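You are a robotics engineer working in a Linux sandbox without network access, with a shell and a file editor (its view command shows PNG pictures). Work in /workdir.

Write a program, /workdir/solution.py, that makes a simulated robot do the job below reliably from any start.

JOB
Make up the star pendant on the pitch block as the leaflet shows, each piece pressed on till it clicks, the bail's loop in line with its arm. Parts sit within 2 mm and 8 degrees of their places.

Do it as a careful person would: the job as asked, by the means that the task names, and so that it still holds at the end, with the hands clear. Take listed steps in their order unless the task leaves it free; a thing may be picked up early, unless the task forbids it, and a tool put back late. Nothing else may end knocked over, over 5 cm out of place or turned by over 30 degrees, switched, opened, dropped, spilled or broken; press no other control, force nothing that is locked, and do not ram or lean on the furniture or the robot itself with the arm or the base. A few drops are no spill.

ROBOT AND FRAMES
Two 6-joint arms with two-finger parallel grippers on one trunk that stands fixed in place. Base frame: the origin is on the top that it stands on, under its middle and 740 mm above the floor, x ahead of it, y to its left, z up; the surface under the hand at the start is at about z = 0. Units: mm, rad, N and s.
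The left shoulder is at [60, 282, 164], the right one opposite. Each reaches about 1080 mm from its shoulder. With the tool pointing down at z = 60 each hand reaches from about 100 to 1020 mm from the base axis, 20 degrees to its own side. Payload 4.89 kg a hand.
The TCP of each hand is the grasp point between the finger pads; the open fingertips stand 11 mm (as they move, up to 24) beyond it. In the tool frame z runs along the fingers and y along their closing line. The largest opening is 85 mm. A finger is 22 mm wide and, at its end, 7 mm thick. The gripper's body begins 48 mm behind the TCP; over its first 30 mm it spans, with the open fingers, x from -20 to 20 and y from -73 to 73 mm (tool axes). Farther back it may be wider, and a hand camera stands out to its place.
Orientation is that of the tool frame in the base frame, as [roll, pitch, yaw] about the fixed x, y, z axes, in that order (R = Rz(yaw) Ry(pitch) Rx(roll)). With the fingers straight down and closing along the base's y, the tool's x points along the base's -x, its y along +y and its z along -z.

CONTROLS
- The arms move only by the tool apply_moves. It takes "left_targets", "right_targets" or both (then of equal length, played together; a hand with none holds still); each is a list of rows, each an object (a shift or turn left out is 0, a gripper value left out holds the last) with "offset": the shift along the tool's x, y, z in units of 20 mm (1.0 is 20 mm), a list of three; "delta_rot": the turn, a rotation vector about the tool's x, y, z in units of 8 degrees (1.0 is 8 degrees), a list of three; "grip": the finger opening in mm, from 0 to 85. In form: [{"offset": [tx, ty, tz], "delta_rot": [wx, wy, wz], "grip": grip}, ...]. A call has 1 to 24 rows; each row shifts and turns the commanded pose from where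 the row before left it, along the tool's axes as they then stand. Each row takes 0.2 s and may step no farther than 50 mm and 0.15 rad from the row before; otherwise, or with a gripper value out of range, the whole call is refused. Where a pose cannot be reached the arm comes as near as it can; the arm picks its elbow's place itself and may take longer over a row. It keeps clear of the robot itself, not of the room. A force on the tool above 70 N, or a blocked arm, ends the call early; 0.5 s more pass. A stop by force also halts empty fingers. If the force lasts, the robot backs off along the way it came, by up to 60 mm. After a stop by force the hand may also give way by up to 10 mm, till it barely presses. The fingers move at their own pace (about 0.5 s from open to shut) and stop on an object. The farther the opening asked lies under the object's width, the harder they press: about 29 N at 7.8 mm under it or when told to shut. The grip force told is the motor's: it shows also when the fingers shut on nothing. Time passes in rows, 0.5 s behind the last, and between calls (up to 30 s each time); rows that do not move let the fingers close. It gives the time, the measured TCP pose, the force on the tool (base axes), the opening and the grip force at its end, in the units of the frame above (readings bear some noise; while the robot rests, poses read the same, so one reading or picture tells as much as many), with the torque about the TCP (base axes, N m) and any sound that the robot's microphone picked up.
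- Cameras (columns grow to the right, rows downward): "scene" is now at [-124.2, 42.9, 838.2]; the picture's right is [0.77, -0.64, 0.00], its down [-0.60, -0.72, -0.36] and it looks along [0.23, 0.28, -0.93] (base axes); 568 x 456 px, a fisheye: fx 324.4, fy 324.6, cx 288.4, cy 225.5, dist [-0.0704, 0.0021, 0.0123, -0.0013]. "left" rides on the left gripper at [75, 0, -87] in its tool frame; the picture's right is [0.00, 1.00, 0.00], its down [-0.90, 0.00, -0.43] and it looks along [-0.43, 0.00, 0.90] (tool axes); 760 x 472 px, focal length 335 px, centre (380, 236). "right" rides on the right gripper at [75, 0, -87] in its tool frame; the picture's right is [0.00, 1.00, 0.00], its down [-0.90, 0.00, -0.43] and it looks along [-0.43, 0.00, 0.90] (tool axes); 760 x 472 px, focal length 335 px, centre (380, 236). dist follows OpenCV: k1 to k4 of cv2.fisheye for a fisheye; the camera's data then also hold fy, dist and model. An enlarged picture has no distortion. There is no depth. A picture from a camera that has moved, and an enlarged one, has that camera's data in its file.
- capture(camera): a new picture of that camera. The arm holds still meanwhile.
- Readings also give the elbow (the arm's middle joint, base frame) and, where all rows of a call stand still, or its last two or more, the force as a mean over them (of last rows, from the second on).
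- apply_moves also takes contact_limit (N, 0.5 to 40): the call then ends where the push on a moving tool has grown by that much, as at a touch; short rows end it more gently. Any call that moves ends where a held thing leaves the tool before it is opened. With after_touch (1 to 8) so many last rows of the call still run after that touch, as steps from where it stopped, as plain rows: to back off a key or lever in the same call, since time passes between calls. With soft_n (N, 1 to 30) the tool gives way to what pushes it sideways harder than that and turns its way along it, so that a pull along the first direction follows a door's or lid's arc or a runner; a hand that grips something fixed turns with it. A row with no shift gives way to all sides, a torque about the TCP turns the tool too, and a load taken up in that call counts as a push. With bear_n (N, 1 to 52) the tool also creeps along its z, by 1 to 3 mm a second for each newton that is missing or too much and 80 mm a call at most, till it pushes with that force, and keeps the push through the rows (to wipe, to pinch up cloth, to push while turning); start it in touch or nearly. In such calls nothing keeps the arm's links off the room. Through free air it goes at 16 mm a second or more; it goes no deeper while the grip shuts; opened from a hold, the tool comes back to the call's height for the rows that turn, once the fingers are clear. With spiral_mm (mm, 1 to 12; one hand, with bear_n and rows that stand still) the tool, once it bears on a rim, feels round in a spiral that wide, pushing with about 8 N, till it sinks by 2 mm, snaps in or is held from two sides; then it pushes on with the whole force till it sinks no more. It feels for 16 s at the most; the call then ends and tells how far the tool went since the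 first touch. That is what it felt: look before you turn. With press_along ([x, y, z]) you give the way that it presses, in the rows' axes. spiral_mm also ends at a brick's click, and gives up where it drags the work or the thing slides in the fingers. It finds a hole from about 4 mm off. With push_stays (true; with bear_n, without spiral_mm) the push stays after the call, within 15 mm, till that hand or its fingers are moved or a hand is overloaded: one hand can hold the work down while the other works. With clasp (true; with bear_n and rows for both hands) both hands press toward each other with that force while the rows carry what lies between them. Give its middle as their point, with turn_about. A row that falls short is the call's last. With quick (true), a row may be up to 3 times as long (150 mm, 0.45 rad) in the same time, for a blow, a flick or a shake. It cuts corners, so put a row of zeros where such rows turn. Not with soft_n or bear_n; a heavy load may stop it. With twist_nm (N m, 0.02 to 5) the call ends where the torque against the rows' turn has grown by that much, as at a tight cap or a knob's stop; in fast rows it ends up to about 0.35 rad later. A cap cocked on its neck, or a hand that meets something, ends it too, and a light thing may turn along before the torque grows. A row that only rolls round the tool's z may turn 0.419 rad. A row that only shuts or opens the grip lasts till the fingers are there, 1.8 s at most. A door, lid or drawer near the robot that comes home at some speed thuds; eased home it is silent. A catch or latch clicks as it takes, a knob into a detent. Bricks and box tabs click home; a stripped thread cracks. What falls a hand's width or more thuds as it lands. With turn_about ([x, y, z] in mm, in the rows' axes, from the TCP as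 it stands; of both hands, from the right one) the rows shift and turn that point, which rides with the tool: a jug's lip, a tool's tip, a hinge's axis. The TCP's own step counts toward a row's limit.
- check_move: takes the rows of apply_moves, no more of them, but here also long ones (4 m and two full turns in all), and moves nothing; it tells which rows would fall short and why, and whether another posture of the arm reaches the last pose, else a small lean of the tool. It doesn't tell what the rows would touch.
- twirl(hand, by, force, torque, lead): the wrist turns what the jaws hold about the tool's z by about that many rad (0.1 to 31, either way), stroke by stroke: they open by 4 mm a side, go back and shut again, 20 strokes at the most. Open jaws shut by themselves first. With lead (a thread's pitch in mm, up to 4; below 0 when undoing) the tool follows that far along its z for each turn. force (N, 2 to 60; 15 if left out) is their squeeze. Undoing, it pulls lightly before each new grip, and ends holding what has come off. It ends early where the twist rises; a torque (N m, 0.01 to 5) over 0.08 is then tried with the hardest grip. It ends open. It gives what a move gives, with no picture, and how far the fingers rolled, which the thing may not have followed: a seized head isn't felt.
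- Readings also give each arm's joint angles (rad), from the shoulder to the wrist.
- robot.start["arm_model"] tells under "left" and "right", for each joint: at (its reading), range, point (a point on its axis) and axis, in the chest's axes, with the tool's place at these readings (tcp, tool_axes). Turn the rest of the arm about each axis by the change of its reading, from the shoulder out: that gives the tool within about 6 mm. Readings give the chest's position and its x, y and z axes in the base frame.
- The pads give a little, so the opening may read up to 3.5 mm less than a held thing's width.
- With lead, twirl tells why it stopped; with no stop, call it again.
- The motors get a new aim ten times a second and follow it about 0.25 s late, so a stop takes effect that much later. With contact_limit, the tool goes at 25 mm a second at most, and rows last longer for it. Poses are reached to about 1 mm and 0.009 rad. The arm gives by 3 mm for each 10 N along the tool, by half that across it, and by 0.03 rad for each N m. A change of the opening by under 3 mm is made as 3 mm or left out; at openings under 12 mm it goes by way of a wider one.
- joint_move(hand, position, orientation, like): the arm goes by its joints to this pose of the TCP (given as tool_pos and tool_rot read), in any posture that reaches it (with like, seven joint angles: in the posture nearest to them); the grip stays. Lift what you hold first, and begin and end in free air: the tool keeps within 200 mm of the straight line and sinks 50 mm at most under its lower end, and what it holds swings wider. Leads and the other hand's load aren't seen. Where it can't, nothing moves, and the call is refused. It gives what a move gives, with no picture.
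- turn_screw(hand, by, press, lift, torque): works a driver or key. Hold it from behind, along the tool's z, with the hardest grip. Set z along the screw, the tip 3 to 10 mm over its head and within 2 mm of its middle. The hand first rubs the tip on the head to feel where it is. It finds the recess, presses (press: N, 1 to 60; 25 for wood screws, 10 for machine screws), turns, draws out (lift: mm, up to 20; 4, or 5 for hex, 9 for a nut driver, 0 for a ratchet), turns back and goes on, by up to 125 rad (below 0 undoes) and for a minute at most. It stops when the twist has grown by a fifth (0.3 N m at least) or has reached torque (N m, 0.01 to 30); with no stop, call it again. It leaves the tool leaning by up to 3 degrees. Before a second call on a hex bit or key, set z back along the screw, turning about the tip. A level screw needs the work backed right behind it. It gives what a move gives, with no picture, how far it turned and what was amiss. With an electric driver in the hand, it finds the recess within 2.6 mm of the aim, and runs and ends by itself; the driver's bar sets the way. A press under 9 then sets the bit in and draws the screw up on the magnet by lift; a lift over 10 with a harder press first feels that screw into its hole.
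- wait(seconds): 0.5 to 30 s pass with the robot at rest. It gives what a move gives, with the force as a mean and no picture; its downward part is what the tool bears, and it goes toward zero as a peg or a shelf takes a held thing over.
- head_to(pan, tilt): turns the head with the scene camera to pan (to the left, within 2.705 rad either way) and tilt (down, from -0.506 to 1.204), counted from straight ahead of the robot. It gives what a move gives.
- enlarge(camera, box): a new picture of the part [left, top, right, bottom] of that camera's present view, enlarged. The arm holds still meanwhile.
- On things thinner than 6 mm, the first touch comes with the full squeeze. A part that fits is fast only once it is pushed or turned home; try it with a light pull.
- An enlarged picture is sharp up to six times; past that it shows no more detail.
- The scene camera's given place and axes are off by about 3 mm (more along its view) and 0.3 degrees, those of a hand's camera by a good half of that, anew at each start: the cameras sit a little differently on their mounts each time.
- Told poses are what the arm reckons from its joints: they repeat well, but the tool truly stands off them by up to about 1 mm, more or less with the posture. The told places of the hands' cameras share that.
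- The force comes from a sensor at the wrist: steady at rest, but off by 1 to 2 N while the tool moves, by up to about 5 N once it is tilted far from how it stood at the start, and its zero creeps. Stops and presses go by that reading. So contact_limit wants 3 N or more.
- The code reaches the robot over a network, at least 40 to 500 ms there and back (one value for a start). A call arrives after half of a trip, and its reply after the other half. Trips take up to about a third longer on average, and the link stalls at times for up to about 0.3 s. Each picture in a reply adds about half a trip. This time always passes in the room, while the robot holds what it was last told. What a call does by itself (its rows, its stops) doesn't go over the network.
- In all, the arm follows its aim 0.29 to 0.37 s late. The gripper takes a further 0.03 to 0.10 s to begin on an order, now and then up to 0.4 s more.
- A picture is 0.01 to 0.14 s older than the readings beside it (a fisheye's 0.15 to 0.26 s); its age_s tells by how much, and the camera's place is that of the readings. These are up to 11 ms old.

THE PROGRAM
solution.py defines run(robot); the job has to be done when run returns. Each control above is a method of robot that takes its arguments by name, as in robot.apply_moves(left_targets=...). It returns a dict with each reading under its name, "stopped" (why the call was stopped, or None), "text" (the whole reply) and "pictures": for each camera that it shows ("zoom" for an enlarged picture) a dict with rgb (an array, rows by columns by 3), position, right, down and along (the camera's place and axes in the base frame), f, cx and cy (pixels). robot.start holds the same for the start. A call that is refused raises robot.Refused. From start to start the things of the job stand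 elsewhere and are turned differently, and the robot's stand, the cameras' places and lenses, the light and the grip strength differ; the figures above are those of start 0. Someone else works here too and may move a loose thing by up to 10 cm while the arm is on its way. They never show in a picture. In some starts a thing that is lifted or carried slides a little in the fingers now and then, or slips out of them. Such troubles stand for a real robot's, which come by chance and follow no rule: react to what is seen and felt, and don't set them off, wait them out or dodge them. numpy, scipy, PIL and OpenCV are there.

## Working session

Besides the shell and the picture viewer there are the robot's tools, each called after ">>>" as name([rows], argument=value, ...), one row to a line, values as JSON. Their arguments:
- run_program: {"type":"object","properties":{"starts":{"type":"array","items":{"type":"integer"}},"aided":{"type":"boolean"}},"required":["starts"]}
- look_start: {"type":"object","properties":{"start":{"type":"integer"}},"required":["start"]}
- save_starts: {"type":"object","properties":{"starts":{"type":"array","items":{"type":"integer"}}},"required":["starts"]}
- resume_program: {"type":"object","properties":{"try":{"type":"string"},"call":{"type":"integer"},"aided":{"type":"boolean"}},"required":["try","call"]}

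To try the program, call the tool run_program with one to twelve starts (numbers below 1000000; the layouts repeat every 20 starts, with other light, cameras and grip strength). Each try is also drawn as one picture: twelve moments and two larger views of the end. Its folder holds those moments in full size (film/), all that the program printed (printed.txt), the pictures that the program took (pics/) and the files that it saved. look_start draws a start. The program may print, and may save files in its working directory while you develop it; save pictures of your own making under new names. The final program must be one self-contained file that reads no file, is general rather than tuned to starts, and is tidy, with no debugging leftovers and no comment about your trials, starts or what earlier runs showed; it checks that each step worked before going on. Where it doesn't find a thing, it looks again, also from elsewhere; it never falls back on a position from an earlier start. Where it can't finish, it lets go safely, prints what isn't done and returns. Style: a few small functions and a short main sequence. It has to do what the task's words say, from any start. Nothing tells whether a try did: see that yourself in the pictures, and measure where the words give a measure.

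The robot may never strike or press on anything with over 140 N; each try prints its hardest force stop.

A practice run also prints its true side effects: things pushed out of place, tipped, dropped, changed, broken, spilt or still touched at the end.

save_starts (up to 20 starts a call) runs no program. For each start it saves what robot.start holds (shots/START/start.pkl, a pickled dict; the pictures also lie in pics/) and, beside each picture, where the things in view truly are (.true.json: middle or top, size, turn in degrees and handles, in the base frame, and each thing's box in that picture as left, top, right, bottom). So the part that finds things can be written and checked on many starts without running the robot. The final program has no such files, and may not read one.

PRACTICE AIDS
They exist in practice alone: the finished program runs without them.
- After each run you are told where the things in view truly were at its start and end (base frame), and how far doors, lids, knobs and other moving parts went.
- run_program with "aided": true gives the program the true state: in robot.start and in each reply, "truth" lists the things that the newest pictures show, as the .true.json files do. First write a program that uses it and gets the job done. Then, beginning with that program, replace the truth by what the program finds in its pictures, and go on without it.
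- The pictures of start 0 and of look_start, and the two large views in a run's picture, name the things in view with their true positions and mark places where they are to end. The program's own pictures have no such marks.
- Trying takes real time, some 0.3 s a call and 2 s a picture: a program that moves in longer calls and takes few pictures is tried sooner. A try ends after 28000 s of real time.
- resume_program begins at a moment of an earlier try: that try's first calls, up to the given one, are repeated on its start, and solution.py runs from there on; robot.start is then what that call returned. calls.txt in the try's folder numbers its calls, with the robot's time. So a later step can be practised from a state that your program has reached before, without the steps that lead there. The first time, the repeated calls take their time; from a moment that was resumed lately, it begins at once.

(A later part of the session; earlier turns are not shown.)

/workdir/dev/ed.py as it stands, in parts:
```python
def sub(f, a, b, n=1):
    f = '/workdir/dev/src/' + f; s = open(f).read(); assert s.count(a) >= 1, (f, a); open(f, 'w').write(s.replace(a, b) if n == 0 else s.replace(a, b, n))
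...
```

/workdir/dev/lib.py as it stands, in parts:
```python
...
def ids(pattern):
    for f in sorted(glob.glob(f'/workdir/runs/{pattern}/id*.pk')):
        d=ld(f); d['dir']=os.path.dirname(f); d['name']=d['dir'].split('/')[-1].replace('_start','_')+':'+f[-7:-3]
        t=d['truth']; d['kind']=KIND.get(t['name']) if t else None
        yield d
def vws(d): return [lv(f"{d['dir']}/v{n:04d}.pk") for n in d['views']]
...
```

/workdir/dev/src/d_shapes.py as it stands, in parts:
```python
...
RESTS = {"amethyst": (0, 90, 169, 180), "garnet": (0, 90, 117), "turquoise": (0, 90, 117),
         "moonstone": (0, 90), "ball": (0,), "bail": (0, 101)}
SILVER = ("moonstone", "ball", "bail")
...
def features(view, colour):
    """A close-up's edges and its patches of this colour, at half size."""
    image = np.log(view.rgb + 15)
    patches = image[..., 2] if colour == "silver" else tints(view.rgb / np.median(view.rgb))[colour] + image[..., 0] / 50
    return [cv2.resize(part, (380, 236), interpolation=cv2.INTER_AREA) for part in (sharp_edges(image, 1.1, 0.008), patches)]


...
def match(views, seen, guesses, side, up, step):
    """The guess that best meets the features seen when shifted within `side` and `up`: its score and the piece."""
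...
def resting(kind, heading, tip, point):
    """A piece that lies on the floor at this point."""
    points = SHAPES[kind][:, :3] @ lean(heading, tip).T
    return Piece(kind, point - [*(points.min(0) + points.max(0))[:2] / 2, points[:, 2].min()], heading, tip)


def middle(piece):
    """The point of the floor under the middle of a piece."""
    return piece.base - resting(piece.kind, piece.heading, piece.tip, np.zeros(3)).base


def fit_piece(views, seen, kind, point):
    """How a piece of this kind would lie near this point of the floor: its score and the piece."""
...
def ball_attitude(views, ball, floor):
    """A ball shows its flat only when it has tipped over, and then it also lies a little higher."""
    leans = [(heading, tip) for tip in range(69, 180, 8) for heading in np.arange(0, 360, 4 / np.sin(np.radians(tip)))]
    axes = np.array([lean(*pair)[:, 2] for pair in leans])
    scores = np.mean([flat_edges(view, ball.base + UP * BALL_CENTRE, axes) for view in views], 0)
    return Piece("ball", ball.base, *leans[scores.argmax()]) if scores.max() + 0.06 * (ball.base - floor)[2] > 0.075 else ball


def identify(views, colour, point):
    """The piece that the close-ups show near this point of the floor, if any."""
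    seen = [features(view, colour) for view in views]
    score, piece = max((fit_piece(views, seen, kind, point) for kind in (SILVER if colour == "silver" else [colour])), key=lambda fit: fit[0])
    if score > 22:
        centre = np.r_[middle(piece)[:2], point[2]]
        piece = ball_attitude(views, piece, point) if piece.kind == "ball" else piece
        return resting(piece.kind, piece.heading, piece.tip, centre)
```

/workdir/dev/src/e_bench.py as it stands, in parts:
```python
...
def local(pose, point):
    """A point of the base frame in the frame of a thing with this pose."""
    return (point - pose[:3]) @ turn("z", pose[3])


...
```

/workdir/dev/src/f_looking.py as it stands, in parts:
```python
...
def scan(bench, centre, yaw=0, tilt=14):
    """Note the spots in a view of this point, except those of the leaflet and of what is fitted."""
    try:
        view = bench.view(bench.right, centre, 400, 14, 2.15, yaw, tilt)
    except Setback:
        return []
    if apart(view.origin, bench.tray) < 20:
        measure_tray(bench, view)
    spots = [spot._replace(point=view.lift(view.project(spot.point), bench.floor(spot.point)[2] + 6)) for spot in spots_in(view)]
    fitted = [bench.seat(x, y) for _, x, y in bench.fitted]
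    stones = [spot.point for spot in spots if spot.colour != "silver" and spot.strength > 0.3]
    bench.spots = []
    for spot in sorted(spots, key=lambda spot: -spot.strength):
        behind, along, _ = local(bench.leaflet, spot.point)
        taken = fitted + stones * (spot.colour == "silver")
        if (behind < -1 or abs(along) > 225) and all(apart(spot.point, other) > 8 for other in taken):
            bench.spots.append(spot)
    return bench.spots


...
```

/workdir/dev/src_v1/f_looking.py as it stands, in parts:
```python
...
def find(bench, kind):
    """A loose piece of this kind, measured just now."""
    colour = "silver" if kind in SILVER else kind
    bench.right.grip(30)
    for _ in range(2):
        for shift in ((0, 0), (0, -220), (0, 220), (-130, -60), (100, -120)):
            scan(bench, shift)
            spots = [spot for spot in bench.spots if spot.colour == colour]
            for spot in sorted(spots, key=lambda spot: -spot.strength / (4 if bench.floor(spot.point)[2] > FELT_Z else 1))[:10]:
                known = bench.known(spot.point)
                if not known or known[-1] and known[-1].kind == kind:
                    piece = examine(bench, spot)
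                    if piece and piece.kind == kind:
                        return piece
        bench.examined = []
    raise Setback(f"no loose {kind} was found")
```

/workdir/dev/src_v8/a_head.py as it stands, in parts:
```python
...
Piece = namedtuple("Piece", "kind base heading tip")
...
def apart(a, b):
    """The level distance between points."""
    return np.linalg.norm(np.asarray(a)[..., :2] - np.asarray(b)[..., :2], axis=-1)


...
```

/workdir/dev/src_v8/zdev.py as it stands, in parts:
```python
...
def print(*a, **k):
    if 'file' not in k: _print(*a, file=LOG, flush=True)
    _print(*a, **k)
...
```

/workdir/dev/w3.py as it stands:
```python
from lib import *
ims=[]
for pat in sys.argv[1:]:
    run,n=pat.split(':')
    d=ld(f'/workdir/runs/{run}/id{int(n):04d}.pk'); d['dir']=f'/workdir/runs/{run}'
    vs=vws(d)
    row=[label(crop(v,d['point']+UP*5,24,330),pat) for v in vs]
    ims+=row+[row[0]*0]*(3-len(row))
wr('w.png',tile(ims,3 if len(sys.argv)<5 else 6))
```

>>> run_program(starts=[527,532,533,534,535,536], aided=true)

```text
start 527: the program ran to its end; ended at 3301 s after 4140 calls; force stops 4, the hardest at 74 N; side effects: none; picture: runs/046_start527/film.png
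truly, at the start (base frame, mm): pitch block middle [269.0, 104.0, 12.0], turned -92.0 degrees; big silver star middle [262.0, 273.0, 17.0], turned -84.0 degrees; amethyst middle [295.0, -167.0, 15.0], turned -159.0 degrees; drilled silver ball middle [335.0, -123.0, 4.0], turned 49.0 degrees; drilled silver ball middle [376.0, -20.0, 5.0], turned 11.0 degrees; drilled silver ball middle [317.0, -23.0, 4.0], turned -33.0 degrees; leaflet middle [491.0, 36.0, 133.0], turned -97.0 degrees; plate tray middle [263.0, 273.0, 7.0], turned -84.0 degrees; stone tray middle [253.0, -125.0, 7.0], turned -90.0 degrees
truly, at the end (base frame, mm): pitch block middle [269.0, 104.0, 12.0], turned -92.0 degrees; big silver star middle [270.0, 104.0, 26.0], turned -92.0 degrees; amethyst middle [271.0, 103.0, 32.0], turned 169.0 degrees; garnet setting middle [296.0, 102.0, 30.0], turned 177.0 degrees; garnet setting middle [246.0, 105.0, 30.0], turned 145.0 degrees; turquoise setting middle [272.0, 128.0, 30.0], turned -25.0 degrees; turquoise setting middle [270.0, 78.0, 30.0], turned 122.0 degrees; moonstone setting middle [230.0, 105.0, 30.0], turned 134.0 degrees; drilled silver ball middle [335.0, -123.0, 4.0], turned 49.0 degrees; drilled silver ball middle [376.0, -20.0, 5.0], turned 11.0 degrees; drilled silver ball middle [289.0, -21.0, 4.0], turned -155.0 degrees; drilled silver ball middle [317.0, -23.0, 4.0], turned -33.0 degrees; bail middle [263.0, -95.0, 9.0], turned 175.0 degrees; stone tray middle [253.0, -125.0, 7.0], turned -90.0 degrees; leaflet middle [491.0, 36.0, 133.0], turned -97.0 degrees; plate tray middle [263.0, 273.0, 7.0], turned -84.0 degrees
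Trying again: dropped on purpose
Trying again: dropped on purpose
Trying again: dropped on purpose
Trying again: stopped in row 16 (right hand): the force on the tool passed its limit at 74 N (the readings are from after the stop); the commanded pose is now the measured one
Trying again: stopped in row 17 (right hand): the force on the tool passed its limit at 70 N (the readings are from after the stop); the commanded pose is now the measured one
Trying again: stopped in row 13 (right hand): the force on the tool passed its limit at 70 N (the readings are from after the stop); the commanded pose is now the measured one
Trying again: the right hand has no way to its next place
Trying again: the fingers did not get the moonstone
Trying again: stopped in row 17 (right hand): the force on the tool passed its limit at 74 N (the readings are from after the stop); the commanded pose is now the measured one
 and hand.follow([aim]):
                  ~~~~~~~~~~~^^^^^^^
  File "solution.py", line 189, in follow
    stopped = self.play(self.rows(poses) + [{}], **options)
  File "solution.py", line 182, in play
    reply = self.robot.apply_moves(**{self.side + "_targets": rows[first:first + 24]}, **options)
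  File "solution.py", line 1296, in call
    if G['t'] > G.get('cap', 2500): raise RuntimeError('time cap')
                                    ^^^^^^^^^^^^^^^^^^^^^^^^^^^^^^
RuntimeError: time cap

calls 4140 sim 3301s real 3596s

start 532: the program ran to its end; ended at 2190 s after 1515 calls; force stops 0; side effects: none; picture: runs/046_start532/film.png
truly, at the start (base frame, mm): pitch block middle [318.0, 154.0, 12.0], turned -92.0 degrees; big silver star middle [297.0, 355.0, 17.0], turned -111.0 degrees; leaflet middle [546.0, 2.0, 133.0], turned -80.0 degrees; stone tray middle [311.0, -70.0, 7.0], turned -89.0 degrees; plate tray middle [298.0, 354.0, 7.0], turned -111.0 degrees
truly, at the end (base frame, mm): pitch block middle [319.0, 153.0, 12.0], turned -93.0 degrees; big silver star middle [320.0, 153.0, 26.0], turned -93.0 degrees; amethyst middle [321.0, 153.0, 32.0], turned -96.0 degrees; garnet setting middle [346.0, 152.0, 30.0], turned -67.0 degrees; garnet setting middle [296.0, 154.0, 30.0], turned -27.0 degrees; turquoise setting middle [322.0, 178.0, 30.0], turned 159.0 degrees; turquoise setting middle [320.0, 128.0, 30.0], turned -113.0 degrees; moonstone setting middle [280.0, 155.0, 30.0], turned -21.0 degrees; drilled silver ball middle [323.0, 194.0, 28.0], turned -158.0 degrees; drilled silver ball middle [319.0, 112.0, 28.0], turned 18.0 degrees; drilled silver ball middle [265.0, 156.0, 28.0], turned 117.0 degrees; drilled silver ball middle [362.0, 151.0, 28.0], turned 22.0 degrees; bail middle [376.0, 151.0, 34.0], turned -93.0 degrees; stone tray middle [311.0, -70.0, 7.0], turned -89.0 degrees; leaflet middle [546.0, 2.0, 133.0], turned -80.0 degrees
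Trying again: dropped on purpose
Trying again: the amethyst did not click
Trying again: the amethyst did not click
Trying again: the fingers met something above the amethyst
Trying again: the amethyst did not click
Trying again: dropped on purpose
Trying again: stopped in row 21 (right hand): the held thing left the tool; the commanded pose is now the measured one
Trying again: the moonstone did not click
Trying again: dropped on purpose
Trying again: dropped on purpose
Trying again: dropped on purpose
The pendant is made up.
calls 1515 sim 2190s real 1962s

start 533: the program ran to its end; ended at 3129 s after 2048 calls; force stops 1, the hardest at 72 N; side effects: none; picture: runs/046_start533/film.png
truly, at the start (base frame, mm): pitch block middle [267.0, 124.0, 12.0], turned -99.0 degrees; big silver star middle [271.0, 309.0, 17.0], turned -88.0 degrees; leaflet middle [491.0, 65.0, 133.0], turned -97.0 degrees; plate tray middle [272.0, 309.0, 7.0], turned -88.0 degrees; stone tray middle [253.0, -75.0, 7.0], turned -90.0 degrees
truly, at the end (base frame, mm): pitch block middle [268.0, 124.0, 12.0], turned -99.0 degrees; big silver star middle [269.0, 124.0, 26.0], turned -99.0 degrees; amethyst middle [270.0, 124.0, 32.0], turned -11.0 degrees; garnet setting middle [294.0, 120.0, 30.0], turned -123.0 degrees; garnet setting middle [245.0, 128.0, 30.0], turned -29.0 degrees; turquoise setting middle [266.0, 99.0, 30.0], turned -60.0 degrees; turquoise setting middle [273.0, 149.0, 30.0], turned 152.0 degrees; moonstone setting middle [229.0, 130.0, 30.0], turned 131.0 degrees; drilled silver ball middle [276.0, 164.0, 28.0], turned -77.0 degrees; drilled silver ball middle [214.0, 132.0, 28.0], turned 44.0 degrees; drilled silver ball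 middle [264.0, 83.0, 28.0], turned -147.0 degrees; drilled silver ball middle [310.0, 118.0, 28.0], turned -31.0 degrees; bail middle [325.0, 116.0, 34.0], turned -98.0 degrees; stone tray middle [253.0, -75.0, 7.0], turned -90.0 degrees
Trying again: the fingers did not get the garnet
Trying again: dropped on purpose
Trying again: dropped on purpose
Trying again: dropped on purpose
Trying again: dropped on purpose
Trying again: dropped on purpose
Trying again: stopped in row 2 (right hand): the force on the tool passed its limit at 72 N (the readings are from after the stop); the commanded pose is now the measured one
Trying again: dropped on purpose
The pendant is made up.
calls 2048 sim 3129s real 2633s

start 534: the program ran to its end; ended at 126 s after 80 calls; force stops 0; side effects: none; picture: runs/046_start534/film.png
truly, at the start (base frame, mm): pitch block middle [313.0, 94.0, 12.0], turned 77.0 degrees; big silver star middle [307.0, 304.0, 17.0], turned -83.0 degrees; drilled silver ball middle [386.0, -45.0, 4.0], turned 1.0 degrees; leaflet middle [532.0, 55.0, 133.0], turned -90.0 degrees; plate tray middle [308.0, 304.0, 7.0], turned -83.0 degrees
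truly, at the end (base frame, mm): pitch block middle [313.0, 94.0, 12.0], turned 77.0 degrees; big silver star middle [310.0, 187.0, 18.0], turned 116.0 degrees; amethyst middle [263.0, -165.0, 15.0], turned -90.0 degrees; garnet setting middle [283.0, -100.0, 12.0], turned -85.0 degrees; garnet setting middle [274.0, -22.0, 6.0], turned 140.0 degrees; turquoise setting middle [303.0, -146.0, 12.0], turned -90.0 degrees; turquoise setting middle [326.0, -185.0, 12.0], turned -69.0 degrees; moonstone setting middle [206.0, -43.0, 5.0], turned 150.0 degrees; drilled silver ball middle [251.0, -132.0, 10.0], turned -112.0 degrees; drilled silver ball middle [386.0, -45.0, 4.0], turned 1.0 degrees; drilled silver ball middle [332.0, -78.0, 10.0], turned 119.0 degrees; drilled silver ball middle [354.0, -227.0, 4.0], turned 19.0 degrees; bail middle [314.0, -19.0, 3.0], turned -88.0 degrees; leaflet middle [532.0, 55.0, 133.0], turned -90.0 degrees; plate tray middle [308.0, 304.0, 7.0], turned -83.0 degrees
Trying again: stopped in row 22 (right hand): the held thing left the tool; the commanded pose is now the measured one
on.py", line 1236, in seat_star
    search_star(bench)
    ~~~~~~~~~~~^^^^^^^
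  File "solution.py", line 1320, in g
    r = f(*a, **k)
  File "solution.py", line 1168, in search_star
    if score > 0.6 and local(bench.leaflet, bench.star)[0] < 0:
                       ~~~~~^^^^^^^^^^^^^^^^^^^^^^^^^^^
  File "solution.py", line 567, in local
    return (point - pose[:3]) @ turn("z", pose[3])
            ~~~~~~^~~~~~~~~~
ValueError: operands could not be broadcast together with shapes (4,) (3,) 

calls 80 sim 125s real 113s

start 535: the program ran to its end; ended at 2612 s after 1611 calls; force stops 0; side effects: none; picture: runs/046_start535/film.png
truly, at the start (base frame, mm): pitch block middle [312.0, 140.0, 12.0], turned -86.0 degrees; big silver star middle [293.0, 342.0, 17.0], turned -101.0 degrees; leaflet middle [545.0, 159.0, 133.0], turned -100.0 degrees; stone tray middle [303.0, -75.0, 7.0], turned -90.0 degrees; plate tray middle [294.0, 342.0, 7.0], turned -101.0 degrees
truly, at the end (base frame, mm): pitch block middle [268.0, 182.0, 12.0], turned -87.0 degrees; big silver star middle [269.0, 183.0, 26.0], turned -87.0 degrees; amethyst middle [270.0, 183.0, 32.0], turned 116.0 degrees; garnet setting middle [295.0, 184.0, 30.0], turned 21.0 degrees; garnet setting middle [245.0, 181.0, 30.0], turned -161.0 degrees; turquoise setting middle [271.0, 158.0, 30.0], turned -109.0 degrees; turquoise setting middle [268.0, 208.0, 30.0], turned -158.0 degrees; moonstone setting middle [229.0, 180.0, 30.0], turned 128.0 degrees; drilled silver ball middle [214.0, 179.0, 28.0], turned -65.0 degrees; drilled silver ball middle [267.0, 224.0, 28.0], turned 135.0 degrees; drilled silver ball middle [272.0, 142.0, 28.0], turned 114.0 degrees; drilled silver ball middle [311.0, 185.0, 28.0], turned 70.0 degrees; bail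 middle [325.0, 186.0, 34.0], turned -87.0 degrees; stone tray middle [221.0, -71.0, 7.0], turned -109.0 degrees; leaflet middle [545.0, 159.0, 133.0], turned -100.0 degrees
Trying again: dropped on purpose
Trying again: dropped on purpose
Trying again: dropped on purpose
Trying again: dropped on purpose
Trying again: dropped on purpose
Trying again: dropped on purpose
Trying again: the ball did not go into its place
Trying again: dropped on purpose
The pendant is made up.
calls 1611 sim 2612s real 2331s

start 536: the program ran to its end; ended at 2069 s after 1510 calls; force stops 0; side effects: none; picture: runs/046_start536/film.png
truly, at the start (base frame, mm): pitch block middle [318.0, 146.0, 12.0], turned -97.0 degrees; big silver star middle [297.0, 337.0, 17.0], turned -89.0 degrees; amethyst middle [180.0, -124.0, 9.0], turned -164.0 degrees; leaflet middle [527.0, 108.0, 133.0], turned -88.0 degrees; stone tray middle [303.0, -75.0, 7.0], turned -90.0 degrees
truly, at the end (base frame, mm): pitch block middle [318.0, 147.0, 12.0], turned -97.0 degrees; big silver star middle [319.0, 146.0, 26.0], turned -96.0 degrees; amethyst middle [320.0, 146.0, 32.0], turned 52.0 degrees; garnet setting middle [295.0, 149.0, 30.0], turned -178.0 degrees; garnet setting middle [344.0, 143.0, 30.0], turned 122.0 degrees; turquoise setting middle [317.0, 121.0, 30.0], turned -111.0 degrees; turquoise setting middle [322.0, 171.0, 30.0], turned 113.0 degrees; moonstone setting middle [279.0, 151.0, 30.0], turned 19.0 degrees; drilled silver ball middle [315.0, 106.0, 28.0], turned 60.0 degrees; drilled silver ball middle [324.0, 187.0, 28.0], turned -164.0 degrees; drilled silver ball middle [360.0, 142.0, 28.0], turned -116.0 degrees; drilled silver ball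 middle [264.0, 153.0, 28.0], turned 2.0 degrees; bail middle [375.0, 140.0, 34.0], turned -95.0 degrees; stone tray middle [305.0, -76.0, 7.0], turned -91.0 degrees
Trying again: dropped on purpose
Trying again: dropped on purpose
Trying again: dropped on purpose
Trying again: the ball did not go into its place
Trying again: dropped on purpose
Trying again: dropped on purpose
Trying again: dropped on purpose
The pendant is made up.
calls 1510 sim 2069s real 1872s
```

```bash
cd /workdir/dev; python - <<'E'
from ed import *
sub('i_star.py','local(bench.leaflet, bench.star)[0]','local(bench.leaflet, bench.star[:3])[0]')
E
./lg2.sh 046_start527 | awk '/=== .* moonstone/{f=1} f' | grep -v -e "'cl'" -e bear_n -e ' check:' -e 'choose' -e hover | sed 's/ sil.*//' | cut -c1-170 | head -90
```

```text
=== #384 t537 moonstone (0, -41)
#388 scan [ 252.68 -124.15 6. ]
#400 identify
#402 t553 pick (moonstone, [222.92 -71.25 10.92], 57.00, 90) ([225.1 -67.89 10.92], -123.00, 0, [-9.7 0. 21.17], 9.85)
#411 t576 stand_up (moonstone, [222.92 -71.25 10.92], 57.00, 90) ([225.1 -67.89 10.92], -123.00, 0, [-10.46 -0. 20.69], 9.85)
#411 t576 set_down right [-10.46 -0. 20.69] 5.34
#423 scan [ 380. -310. 0.]
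#435 identify
#437 t607 pick (moonstone, [ 380.68 -312.33 0. ], 0, 0) ([ 380.68 -312.33 0. ], -7.42, 0, [ 2. 0. 26.49], 9.85)
DROPPED moonstone (0, -41) [-7.45 1.68 0. ]
Trying again: dropped on purpose
#465 identify
#477 identify
#491 identify
#495 scan [230.17 104.77 0. ]
#508 identify
#512 scan [ 253.02 -123.96 6. ]
#524 identify
#544 identify
#557 identify
#569 identify
#581 identify
#585 scan [ 312.62 -324.44 6. ] tur0.46@348,-526 tur0.45@414,-530 tur0.41@361,-527 tur0.39@394,-528 tur0.38@373,-527 tur0.33@320,-525 tur0.27@277,-522 tur0.23@295,-524
#588 scan [252.62 75.56 6. ]
#603 scan [ 142.62 -154.44 6. ]
#630 scan [ 362.62 -184.44 6. ]
#633 scan [142.62 45.56 6. ]
#742 scan [ 252.62 -124.44 6. ]
#754 identify
#762 identify
#775 identify
#788 identify
#801 identify
#816 scan [ 312.62 -324.44 6. ] tur0.52@214,-553 tur0.51@179,-525 tur0.43@268,-525 tur0.41@178,-545 tur0.41@231,-539 tur0.38@191,-559 tur0.33@217,-526 tur0.31@243,-540 tu
#832 scan [252.62 75.56 6. ]
#874 scan [ 142.62 -154.44 6. ]
#877 scan [ 362.62 -184.44 6. ]
 #889 r pos [644.7, -205.6, 78.8] F [-1.3, 0.6, -1.2] w 29.9 16: the force on the tool passed its limit at 74 N (the readings are from after the stop) stops so far: 1, th
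Trying again: 16: the force on the tool passed its limit at 74 N (the readings are from after the stop)
 #892 r pos [304.9, -124.7, 303.3] F [-0.4, -0.9, -0.3] w 29.9 stops so far: 1, the hardest at 74 N
#893 scan [ 252.62 -124.44 6. ]
 #896 r pos [341.5, 49.8, 102.5] F [-1.4, 0.0, -0.4] w 29.9 stops so far: 1, the hardest at 74 N
 #900 r pos [260.2, 41.3, 102.4] F [-0.8, 0.4, -0.4] w 29.9 stops so far: 1, the hardest at 74 N
 #904 r pos [267.6, 48.9, 101.8] F [-1.3, 0.5, -0.4] w 29.9 stops so far: 1, the hardest at 74 N
 #907 r pos [362.8, -324.9, 302.6] F [-1.4, 0.3, -0.6] w 29.9 stops so far: 1, the hardest at 74 N
 #908 r pos [363.0, -324.8, 302.5] F [-1.0, 0.2, -0.9] w 29.9 stops so far: 1, the hardest at 74 N
#909 scan [ 313.08 -324.26 6. ] tur0.41@346,-527 tur0.40@413,-532 tur0.36@390,-529 tur0.35@370,-527 tur0.26@318,-525
 #911 r pos [303.1, 75.8, 303.0] F [-0.3, 0.9, -0.4] w 29.9 stops so far: 1, the hardest at 74 N
#912 scan [253.08 75.74 6. ]
 #915 r pos [408.8, 87.4, 102.5] F [-1.3, 0.3, 0.8] w 29.9 stops so far: 1, the hardest at 74 N
 #919 r pos [328.4, 102.7, 102.8] F [-0.9, 0.3, 0.0] w 29.9 stops so far: 1, the hardest at 74 N
 #923 r pos [336.1, 95.1, 102.3] F [-0.8, 0.4, -1.0] w 29.9 stops so far: 1, the hardest at 74 N
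 #926 r pos [194.3, -153.6, 303.1] F [-1.2, 0.7, -0.5] w 29.9 stops so far: 1, the hardest at 74 N
#927 scan [ 143.08 -154.26 6. ]
 #929 r pos [414.5, -184.1, 302.3] F [-1.3, 0.8, -0.4] w 29.9 stops so far: 1, the hardest at 74 N
#930 scan [ 363.08 -184.26 6. ]
 #932 r pos [194.9, 46.3, 302.3] F [-1.5, -0.2, -0.4] w 29.9 stops so far: 1, the hardest at 74 N
#933 scan [143.08 45.74 6. ]
 #936 r pos [102.5, 28.9, 77.8] F [-0.9, -0.1, 0.4] w 29.9 stops so far: 1, the hardest at 74 N
 #1023 r pos [226.5, -79.2, 302.0] F [-1.5, 0.5, -0.6] w 29.9 stops so far: 1, the hardest at 74 N
#1024 scan [ 253.08 -124.26 6. ]
 #1027 r pos [296.8, -164.3, 84.9] F [-1.4, 0.8, -0.2] w 29.9 stops so far: 1, the hardest at 74 N
 #1031 r pos [265.1, -88.8, 84.6] F [-1.0, -0.1, -0.6] w 29.9 stops so far: 1, the hardest at 74 N
 #1035 r pos [263.1, -98.7, 84.4] F [-1.5, 0.5, -0.7] w 29.9 stops so far: 1, the hardest at 74 N
#1036 identify
 #1039 r pos [349.5, 50.7, 78.3] F [-1.1, -0.2, -0.8] w 29.9 stops so far: 1, the hardest at 74 N
 #1043 r pos [371.1, -21.3, 79.3] F [-0.8, 1.1, -0.6] w 29.9 stops so far: 1, the hardest at 74 N
#1044 identify
 #1047 r pos [339.3, -47.6, 79.3] F [-1.5, 0.7, -0.4] w 29.9 stops so far: 1, the hardest at 74 N
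 #1051 r pos [335.8, -129.0, 79.3] F [-1.4, 0.0, 0.3] w 29.9 stops so far: 1, the hardest at 74 N
 #1055 r pos [335.0, -116.7, 79.1] F [-1.6, 0.7, -0.7] w 29.9 stops so far: 1, the hardest at 74 N
 #1056 r pos [337.0, -116.2, 79.5] F [-1.6, 0.3, -0.1] w 29.9 stops so far: 1, the hardest at 74 N
#1057 identify
 #1060 r pos [312.4, -97.5, 79.5] F [-0.6, 0.2, -0.3] w 29.9 stops so far: 1, the hardest at 74 N
 #1064 r pos [318.6, -15.4, 78.8] F [-0.9, -0.2, 0.0] w 29.9 stops so far: 1, the hardest at 74 N
 #1068 r pos [310.8, -23.0, 79.3] F [-1.4, 0.1, -1.0] w 29.9 stops so far: 1, the hardest at 74 N
#1069 identify
 #1072 r pos [362.8, -3.1, 78.5] F [-1.3, 0.2, -0.6] w 29.9 stops so far: 1, the hardest at 74 N
 #1076 r pos [283.1, -21.6, 78.9] F [-1.5, 0.1, -0.5] w 29.9 stops so far: 1, the hardest at 74 N
 #1080 r pos [289.9, -13.0, 78.7] F [-1.5, 0.3, -0.4] w 29.9 stops so far: 1, the hardest at 74 N
#1081 identify
 #1084 r pos [321.3, -289.3, 84.3] F [-1.7, 0.7, -0.7] w 29.9 stops so far: 1, the hardest at 74 N
 #1088 r pos [326.5, -209.2, 84.3] F [-1.6, 0.3, -0.5] w 29.9 stops so far: 1, the hardest at 74 N
 #1092 r pos [316.4, -217.5, 83.8] F [-2.2, 0.0, -1.0] w 29.9 stops so far: 1, the hardest at 74 N
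 #1095 r pos [286.8, -278.0, 302.5] F [-1.9, -0.2, -0.4] w 29.9 stops so far: 1, the hardest at 74 N
#1096 scan [ 313.08 -324.26 6. ] tur0.52@179,-525 tur0.52@213,-551 tur0.47@268,-525 tur0.42@230,-534 tur0.41@178,-543 tur0.41@229,-549 tur0.39@217,-525 tur0.36@191,-557 t
 #1099 r pos [359.7, -258.9, 84.4] F [-0.7, 0.8, -0.8] w 29.9 stops so far: 1, the hardest at 74 N
 #1103 r pos [313.0, -196.9, 84.4] F [-0.9, 0.5, -0.4] w 29.9 stops so far: 1, the hardest at 74 N
 #1107 r pos [322.0, -190.1, 85.7] F [-0.8, 0.1, -0.9] w 29.9 stops so far: 1, the hardest at 74 N
 #1110 r pos [224.5, 121.9, 301.9] F [-1.1, 0.7, -0.1] w 29.9 stops so far: 1, the hardest at 74 N
```

```bash
cd /workdir/dev; L=../runs/046_start527/log.txt; grep -n -e '^#877 scan' -e '^#588 scan' -e '^#495 scan' $L | cut -c1-420; awk '/^#877 scan/{f=1} /^#893 scan/{f=0} f' $L | cut -c1-150 | tail -n +2 | head; grep -e 'identify' $L | awk -F'#' '{split($2,a," "); if (a[1]>460 && a[1]<520) print}' | tr -s ' ' | cut -c1-170;  awk '/^DROPPED moon/{f=1} /^#512 scan/{f=0} f' $L | grep fit_piece | tr -s ' '| cut -c1-100;  grep -e 'passed its limit' $L | grep '#' | cut -c1-70; grep -e '^#.* pick (moon' -e "===" $L | tr -s ' ' | cut -c1-130 | tail -8; python w3.py 046_start527:465 046_start527:477 046_start527:491 046_start527:508
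```

```text
334:#495 scan [230.17 104.77   0.  ] sil0.40@268,-93 sil0.35@213,107 sil0.31@272,138 sil0.30@272,148 sil0.25@269,60 sil0.24@317,-21 sil0.20@289,-20 sil0.16@329,101 sil0.13@265,46 sil0.11@344,222 sil0.09@195,210 sil0.09@196,222 sil0.08@332,311 sil0.07@321,-35 sil0.07@185,-35 sil0.06@263,215 sil0.06@273,215 sil0.06@214,210 sil0.05@193,247 sil0.05@245,213 sil0.05@298,219 sil0.05@227,211 sil0.04@336,271 sil0.04@197,107 s
389:#588 scan [252.62  75.56   6.  ] sil0.37@214,107 sil0.36@267,-93 sil0.29@272,147 sil0.28@272,137 sil0.27@376,-19 sil0.23@317,-21 sil0.23@269,60 sil0.19@335,-121 sil0.18@289,-20 sil0.18@336,101 sil0.10@343,223 sil0.09@275,266 sil0.08@195,209 sil0.07@251,263 sil0.07@194,231 sil0.06@321,-35 sil0.05@184,-36 sil0.05@268,45 sil0.05@260,214 sil0.05@293,219 sil0.04@190,268 sil0.04@335,282 sil0.04@335,270 sil0.04@241,213 
595:#877 scan [ 362.62 -184.44    6.  ] sil0.32@566,-209 sil0.19@336,-123 sil0.17@585,-196 sil0.16@582,-213 sil0.05@323,-214 sil0.03@217,-210 sil0.03@185,-214
  look v0881 x6.0
  look v0886 x6.0
  fit_piece -> (-29.02, (moonstone, [ 556.93 -199.22    3.97], 285.00, 90))
  fit_piece -> (-12.90, (ball, [ 558.31 -206.56   -1.85], 0, 0))
  fit_piece -> (-35.54, (bail, [ 562.71 -216.01   -1.85], 28.50, 0))
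#886 identify silver [ 565.51 -208.71    0.  ] -> None  TRUTH None
    #889 r   pos [644.7, -205.6, 78.8] F [-1.3, 0.6, -1.2] w 29.9 16: the force on the tool passed its limit at 74 N (the readings are from after the 
Trying again: stopped in row 16 (right hand): the force on the tool passed its limit at 74 N (the readings are from after the stop); the commanded pos
    #890 r  grip 30 pos [643.5, -205.6, 79.3] F [-1.7, -0.2, -0.2] w 29.9  stops so far: 1, the hardest at 74 N
    #892 r   pos [304.9, -124.7, 303.3] F [-0.4, -0.9, -0.3] w 29.9  stops so far: 1, the hardest at 74 N
#465 identify silver [223.17 97.77 23.7 ] -> (ball, [220.13 107.1 27.31], 351.34, 69) TRUTH ('moonstone setting', [224.0, 107.0, 30.0], 137.0, 0)
#477 identify silver [237.17 97.77 23.7 ] -> None TRUTH ('garnet setting', [246.0, 104.0, 30.0], 146.0, 0)
#491 identify silver [237.17 111.77 23.7 ] -> None TRUTH ('garnet setting', [246.0, 104.0, 30.0], 146.0, 0)
#508 identify silver [213.3 107.28 23.7 ] -> None TRUTH ('moonstone setting', [224.0, 107.0, 30.0], 137.0, 0)
 fit_piece -> (19.60, (moonstone, [222.65 99.67 30.07], 81.00, 90))
 fit_piece -> (28.38, (ball, [223.72 106.57 25.55], 0, 0))
 fit_piece -> (-15.03, (bail, [223.32 105.82 24.1 ], 10.50, 0))
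 fit_piece -> (-2.72, (moonstone, [231.99 97.56 28.47], 73.50, 90))
 fit_piece -> (-2.49, (ball, [233.37 101.82 22.6 ], 0, 0))
 fit_piece -> (-27.05, (bail, [232.12 101.72 22.65], 105.00, 0))
 fit_piece -> (-16.56, (moonstone, [236.77 108.72 22.7 ], 0, 0))
 fit_piece -> (-3.32, (ball, [236.52 108.42 21.85], 0, 0))
 fit_piece -> (-29.40, (bail, [239.27 110.97 23.4 ], 120.00, 0))
 fit_piece -> (21.78, (moonstone, [219.49 104.93 26.77], 180.00, 90))
 fit_piece -> (17.04, (ball, [212.15 105.13 22.1 ], 0, 0))
 fit_piece -> (-4.87, (bail, [210.2 105.48 21.85], 115.50, 0))
    #889 r   pos [644.7, -205.6, 78.8] F [-1.3, 0.6, -1.2] w 29.9 16: 
    #1178 r   pos [645.7, -216.4, 81.0] F [-2.0, 0.2, -0.7] w 29.9 17:
    #1471 r   pos [643.6, -197.7, 82.8] F [-1.6, 0.8, -0.6] w 29.9 13:
    #2704 r   pos [645.2, -211.0, 78.8] F [-2.2, 2.0, -1.1] w 29.9 17:
=== #259 t363 turquoise (25, 0)
=== #302 t428 turquoise (-25, 0)
=== #384 t537 moonstone (0, -41)
#402 t553 pick (moonstone, [222.92 -71.25 10.92], 57.00, 90) ([225.1 -67.89 10.92], -123.00, 0, [-9.7 0. 21.17], 9.85)
#437 t607 pick (moonstone, [ 380.68 -312.33 0. ], 0, 0) ([ 380.68 -312.33 0. ], -7.42, 0, [ 2. 0. 26.49], 9.85)
#2374 t2113 pick (moonstone, [218.95 104.93 28.62], 178.50, 90) ([214.95 105.04 28.62], -1.50, 0, [-9.7 0. 21.17], 9.85)
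#4116 t3254 pick (moonstone, [223.93 106.96 23.7 ], 0, 0) ([223.93 106.96 23.7 ], 180.16, 0, [ 8. 0. 26.49], 9.85)
=== #4137 t3294 ball (0, 41)
```

View /workdir/pics/w.png

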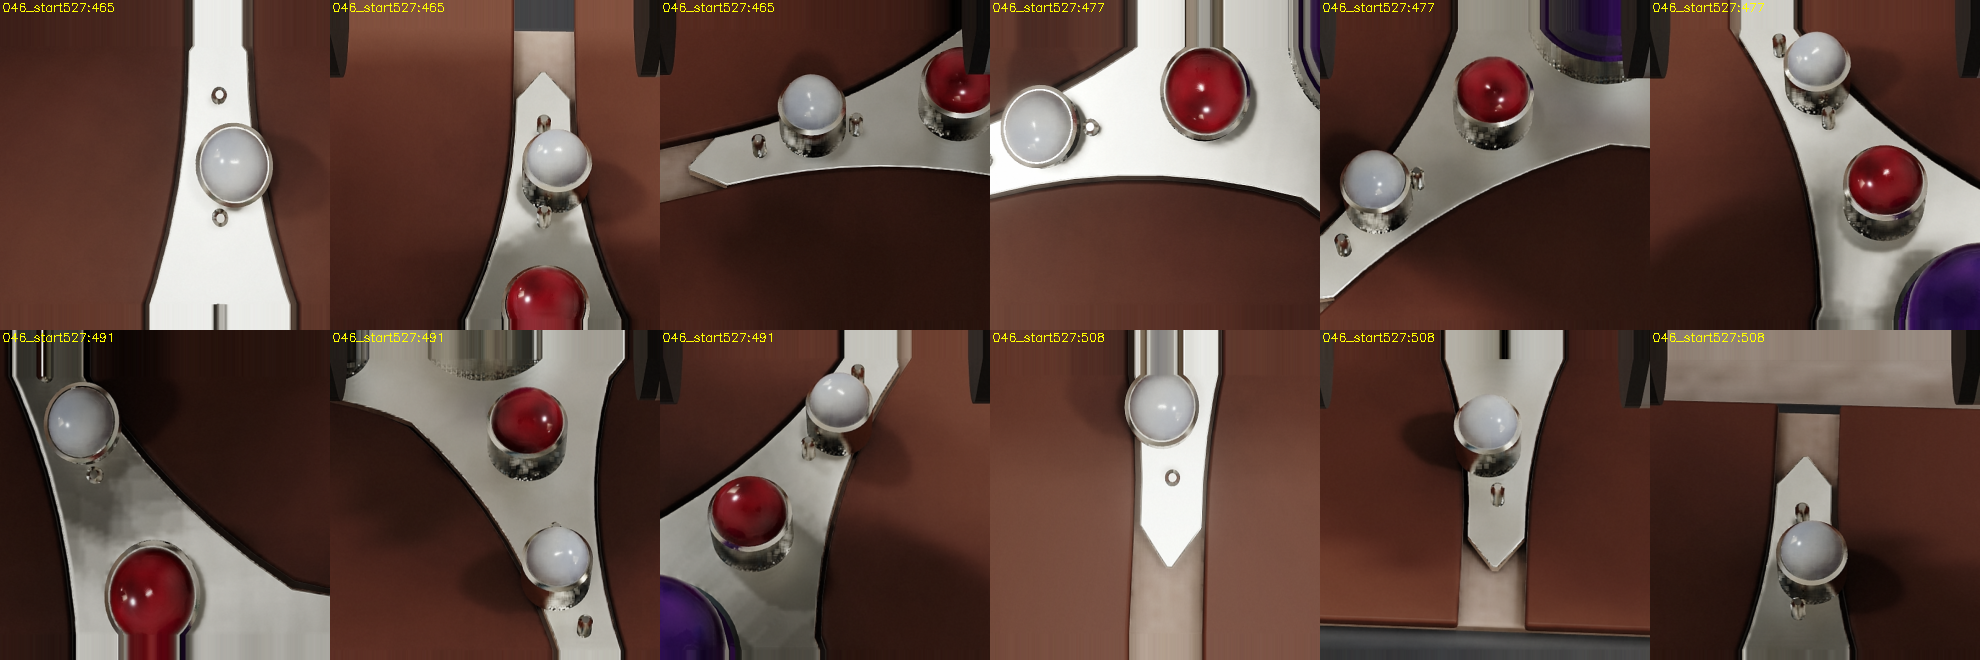

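```bash
cd /workdir/dev; L=../runs/046_start533/log.txt; grep -B12 'Trying again: stopped' $L | tr -s ' ' | cut -c1-140 | grep -v fit_; for s in 533 535 532 536; do echo == $s; grep -e '===' -e DROPPED -e identify -e nudge ../runs/046_start$s/log.txt | awk '/DROPPED/{f=1;n=0;print $1,$2,$3,$4} /===/{if(f)print "   looks",n,$3; f=0} /identify/{n++}' | tr '\n' ' '; echo; done; cat > q12.py <<'E'
from lib import *
for d in ids('046*'):
    p=d['piece']
    if p:
        p=Piece(*p); t=d['truth']; off=apart(middle(p),d['point'])
        if not t or d['kind']!=p.kind or apart(middle(p),t['centre'])>3.5 or abs(t['tilt']-p.tip)>25: print(d['name'],p.kind,middle(p),p.tip,f'off {off:.1f}',t and (d['kind'],t['centre'],t['tilt']))
E
python q12.py
```

```text
#1277 identify silver [349.69 252.15 0. ] -> None TRUTH None
 look v1281 x2.1
#1281 scan [ 142.39 -104.32 6. ] sil0.26@155,-51 sil0.10@225,69 sil0.08@185,15 sil0.07@297,-189 sil0.05@321,-163 sil0.04@295,-158 sil0.04@26
 look v1284 x2.1
#1284 scan [ 362.39 -134.32 6. ] sil0.12@565,-192 sil0.11@587,-177 sil0.04@322,-163 sil0.03@254,-94
 look v1288 x6.0
 look v1293 x6.0
#1293 identify silver [ 565.16 -192.46 0. ] -> None TRUTH None
 #1297 r pos [644.2, -155.1, 82.5] F [-1.1, 1.0, 0.0] w 30.1 2: the force on the tool passed its limit at 72 N (the readings are from after 
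Trying again: stopped in row 2 (right hand): the force on the tool passed its limit at 72 N (the readings are from after the stop); the comm
== 533
DROPPED garnet (0, -25)    looks 1 t478 DROPPED ball (0, 41)    looks 6 t1084 DROPPED ball (41, 0)    looks 3 t1410 DROPPED ball (-41, 0)    looks 2 t1588 DROPPED ball (0, -56)    looks 47 t2882 DROPPED bail (0, 55.5) 
== 535
DROPPED amethyst (0, 0)    looks 3 t413 DROPPED turquoise (-25, 0)    looks 4 t1161 DROPPED ball (0, 41)    looks 3 t1561 DROPPED ball (41, 0)    looks 1 t1672 DROPPED ball (-41, 0)    looks 4 t1870 DROPPED ball (0, -56)    looks 10 t2331 DROPPED bail (0, 55.5) 
== 532
DROPPED amethyst (0, 0)    looks 11 t791 DROPPED garnet (0, 25)    looks 3 t935 DROPPED ball (41, 0)    looks 2 t1774 DROPPED ball (-41, 0)    looks 1 t1896 DROPPED ball (0, -56)    looks 1 t2027 
== 536
DROPPED turquoise (-25, 0)    looks 2 t731 DROPPED moonstone (0, -41)    looks 1 t1004 DROPPED ball (0, 41)    looks 9 t1340 DROPPED ball (41, 0)    looks 5 t1534 DROPPED ball (-41, 0)    looks 3 t1664 DROPPED ball (0, -56)    looks 2 t1786 
046_527:0465 ball [223.72 106.57  23.7 ] 69 off 8.8 ('moonstone', [224.0, 107.0, 30.0], 0)
046_527:1617 moonstone [27.98 31.21  0.  ] 90 off 4.5 None
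046_527:2372 moonstone [212.96 105.03  23.7 ] 90 off 2.3 ('moonstone', [224.0, 107.0, 30.0], 0)
046_532:0105 amethyst [ 211.36 -202.31    0.  ] 0 off 4.8 ('amethyst', [211.0, -204.0, 9.0], 169)
046_532:0134 amethyst [317.27 153.66  23.7 ] 90 off 8.8 ('amethyst', [320.0, 154.0, 32.0], 167)
046_532:0167 amethyst [ 379.71 -311.83    0.  ] 0 off 0.9 ('amethyst', [379.0, -311.0, 8.0], 169)
046_532:0253 amethyst [ 379.62 -251.05    0.  ] 0 off 1.4 ('amethyst', [379.0, -251.0, 9.0], 180)
046_532:0304 amethyst [317.64 152.96  23.7 ] 90 off 8.4 ('amethyst', [319.0, 153.0, 32.0], 169)
046_532:0361 amethyst [ 378.85 -308.6     0.  ] 0 off 1.8 ('amethyst', [379.0, -310.0, 8.0], 169)
046_533:0767 ball [264.32  89.14  23.7 ] 93 off 8.2 ('ball', [264.0, 89.0, 29.0], 12)
046_533:1701 moonstone [ 376.83 -128.53    0.  ] 90 off 6.1 None
046_535:0176 amethyst [261.58 187.49  23.7 ] 180 off 2.0 ('amethyst', [262.0, 187.0, 39.0], 0)
046_535:0637 turquoise [271.73 214.22  23.7 ] 0 off 3.9 ('turquoise', [271.0, 214.0, 31.0], 27)
046_535:1234 ball [219.42 165.99  23.7 ] 0 off 1.9 ('ball', [219.0, 165.0, 29.0], 116)
046_535:1371 ball [228.24 180.17  23.7 ] 85 off 10.7 ('moonstone', [229.0, 180.0, 30.0], 0)
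046_536:0804 ball [357.34 158.19  23.7 ] 0 off 0.8 ('ball', [357.0, 158.0, 29.0], 116)
046_536:1249 moonstone [259.05 153.22  23.7 ] 90 off 7.2 None
046_536:1261 ball [269.3  151.72  23.7 ] 0 off 5.5 ('ball', [270.0, 151.0, 29.0], 37)
046_536:1354 moonstone [260.17 153.29  23.7 ] 90 off 7.3 ('ball', [263.0, 152.0, 29.0], 2)
046_536:1399 moonstone [259.81 153.4   23.7 ] 90 off 7.2 ('ball', [263.0, 152.0, 29.0], 2)
```

```bash
cd /workdir/dev; python - <<'E'
from ed import *
sub('d_shapes.py','''    score, piece = max((fit_piece(views, seen, kind, point) for kind in (SILVER if colour == "silver" else [colour])), key=lambda fit: fit[0])
    if score > 22:
        centre = np.r_[middle(piece)[:2], point[2]]
        piece = ball_attitude(views, piece, point) if piece.kind == "ball" else piece
        return resting(piece.kind, piece.heading, piece.tip, centre)
''','''    for _ in range(2):
        fits = [fit_piece(views, seen, kind, point) for kind in (SILVER if colour == "silver" else [colour])]
        score, piece = max(fits, key=lambda fit: fit[0])
        centred, point = apart(middle(piece), point) < 6, np.r_[middle(piece)[:2], point[2]]
        if centred or score < 15:
            break
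    if score > 22:
        piece = ball_attitude(views, piece, point) if piece.kind == "ball" else piece
        return resting(piece.kind, piece.heading, piece.tip, point)
''')
sub('d_shapes.py','''"""The piece that the close-ups show near this point of the floor, if any."""''','''"""The piece that the close-ups show near this point of the floor, if any; one that lies far off is fitted anew."""''')
sub('f_looking.py','''        if (behind < -1 or abs(along) > 225) and all(apart(spot.point, other) > 8 for other in taken):
''','''        beside = abs(along) > 225 and spot.point[0] < bench.leaflet[0] + 90
        if (behind < -1 or beside) and all(apart(spot.point, other) > 8 for other in taken):
''')
sub('f_looking.py','''"""Note the spots in a view of this point, except those of the leaflet and of what is fitted."""''','''"""Note the spots in a view of this point, except those of the leaflet, of the wall and of what is fitted."""''')
E
cat > q13.py <<'E'
from lib import *
for d in ids('0[34]*'):
    if d['kind']=='amethyst' and d['colour']=='amethyst' and (d['truth']['tilt']>150 or d['name'].startswith('046')) and d['point'][2]<20:
        vs=vws(d); seen=[features(v,'amethyst') for v in vs]; p=np.array(d['truth']['centre'],float); p[2]=d['point'][2]
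        out=[]
        for tips in ((0,),(169,180)):
            RESTS['amethyst']=tips
            g=[resting('amethyst',h,t,p) for t in tips for h in (range(0,360,45) if t==169 else [0])]
            s,pc=match(vs,seen,g,2,1.25,.25); out+=[round(float(s),1),round(pc.base[2]-resting('amethyst',pc.heading,pc.tip,p).base[2],2)]
        print(d['name'],d['truth']['tilt'],d['piece'] and d['piece'][3],len(vs),out)
E
timeout 200 python q13.py; python w3.py 046_start532:105 046_start532:167 046_start532:253 046_start532:361
```

```text
034_232:0104 169 0 3 [16.8, np.float64(1.25), -10.6, np.float64(0.0)]
034_232:0192 169 169 3 [25.0, np.float64(1.25), 7.8, np.float64(-0.25)]
034_232:0221 180 None 3 [14.1, np.float64(1.25), -7.8, np.float64(-0.75)]
034_232:0269 180 180 3 [9.1, np.float64(1.25), 63.2, np.float64(0.0)]
034_256:0104 180 180 3 [6.1, np.float64(1.25), 37.6, np.float64(0.75)]
043_432:0104 169 169 3 [7.6, np.float64(1.25), 41.3, np.float64(0.25)]
044_472:0104 169 169 3 [-12.3, np.float64(1.25), 22.8, np.float64(-0.5)]
044_472:0316 180 None 3 [5.2, np.float64(1.25), 15.1, np.float64(-1.25)]
044_472:0347 180 169 3 [-5.1, np.float64(1.25), 12.1, np.float64(0.25)]
044_476:0104 180 None 3 [-3.2, np.float64(1.25), -2.9, np.float64(0.0)]
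044_476:0268 180 180 3 [-0.4, np.float64(1.25), 46.0, np.float64(0.0)]
046_527:0104 0 0 3 [70.9, np.float64(0.25), 5.8, np.float64(-1.25)]
046_532:0105 169 0 3 [16.1, np.float64(1.25), 19.7, np.float64(-0.75)]
046_532:0167 169 0 3 [66.8, np.float64(1.25), 38.3, np.float64(-0.75)]
046_532:0253 180 0 3 [30.5, np.float64(1.25), 3.7, np.float64(1.25)]
046_532:0361 169 0 3 [26.1, np.float64(1.25), 28.1, np.float64(-0.75)]
046_532:0448 169 169 3 [50.4, np.float64(1.25), 58.1, np.float64(-0.75)]
046_532:0481 90 90 3 [-19.6, np.float64(0.75), -28.0, np.float64(1.25)]
046_532:0514 0 0 3 [76.7, np.float64(-1.0), -6.4, np.float64(-1.25)]
046_533:0104 0 0 3 [55.0, np.float64(0.25), -1.5, np.float64(-0.5)]
046_535:0129 0 0 3 [47.1, np.float64(-0.25), -14.5, np.float64(-1.25)]
046_535:0209 0 0 3 [40.5, np.float64(-1.0), -16.0, np.float64(-1.25)]
046_536:0122 180 169 3 [6.5, np.float64(1.25), 26.7, np.float64(-0.25)]
046_536:0162 90 None 3 [-1.8, np.float64(1.0), -27.4, np.float64(-0.75)]
046_536:0199 90 90 3 [-10.9, np.float64(1.25), -14.1, np.float64(0.25)]
046_536:0233 0 0 3 [96.4, np.float64(0.0), -1.7, np.float64(-1.0)]
```

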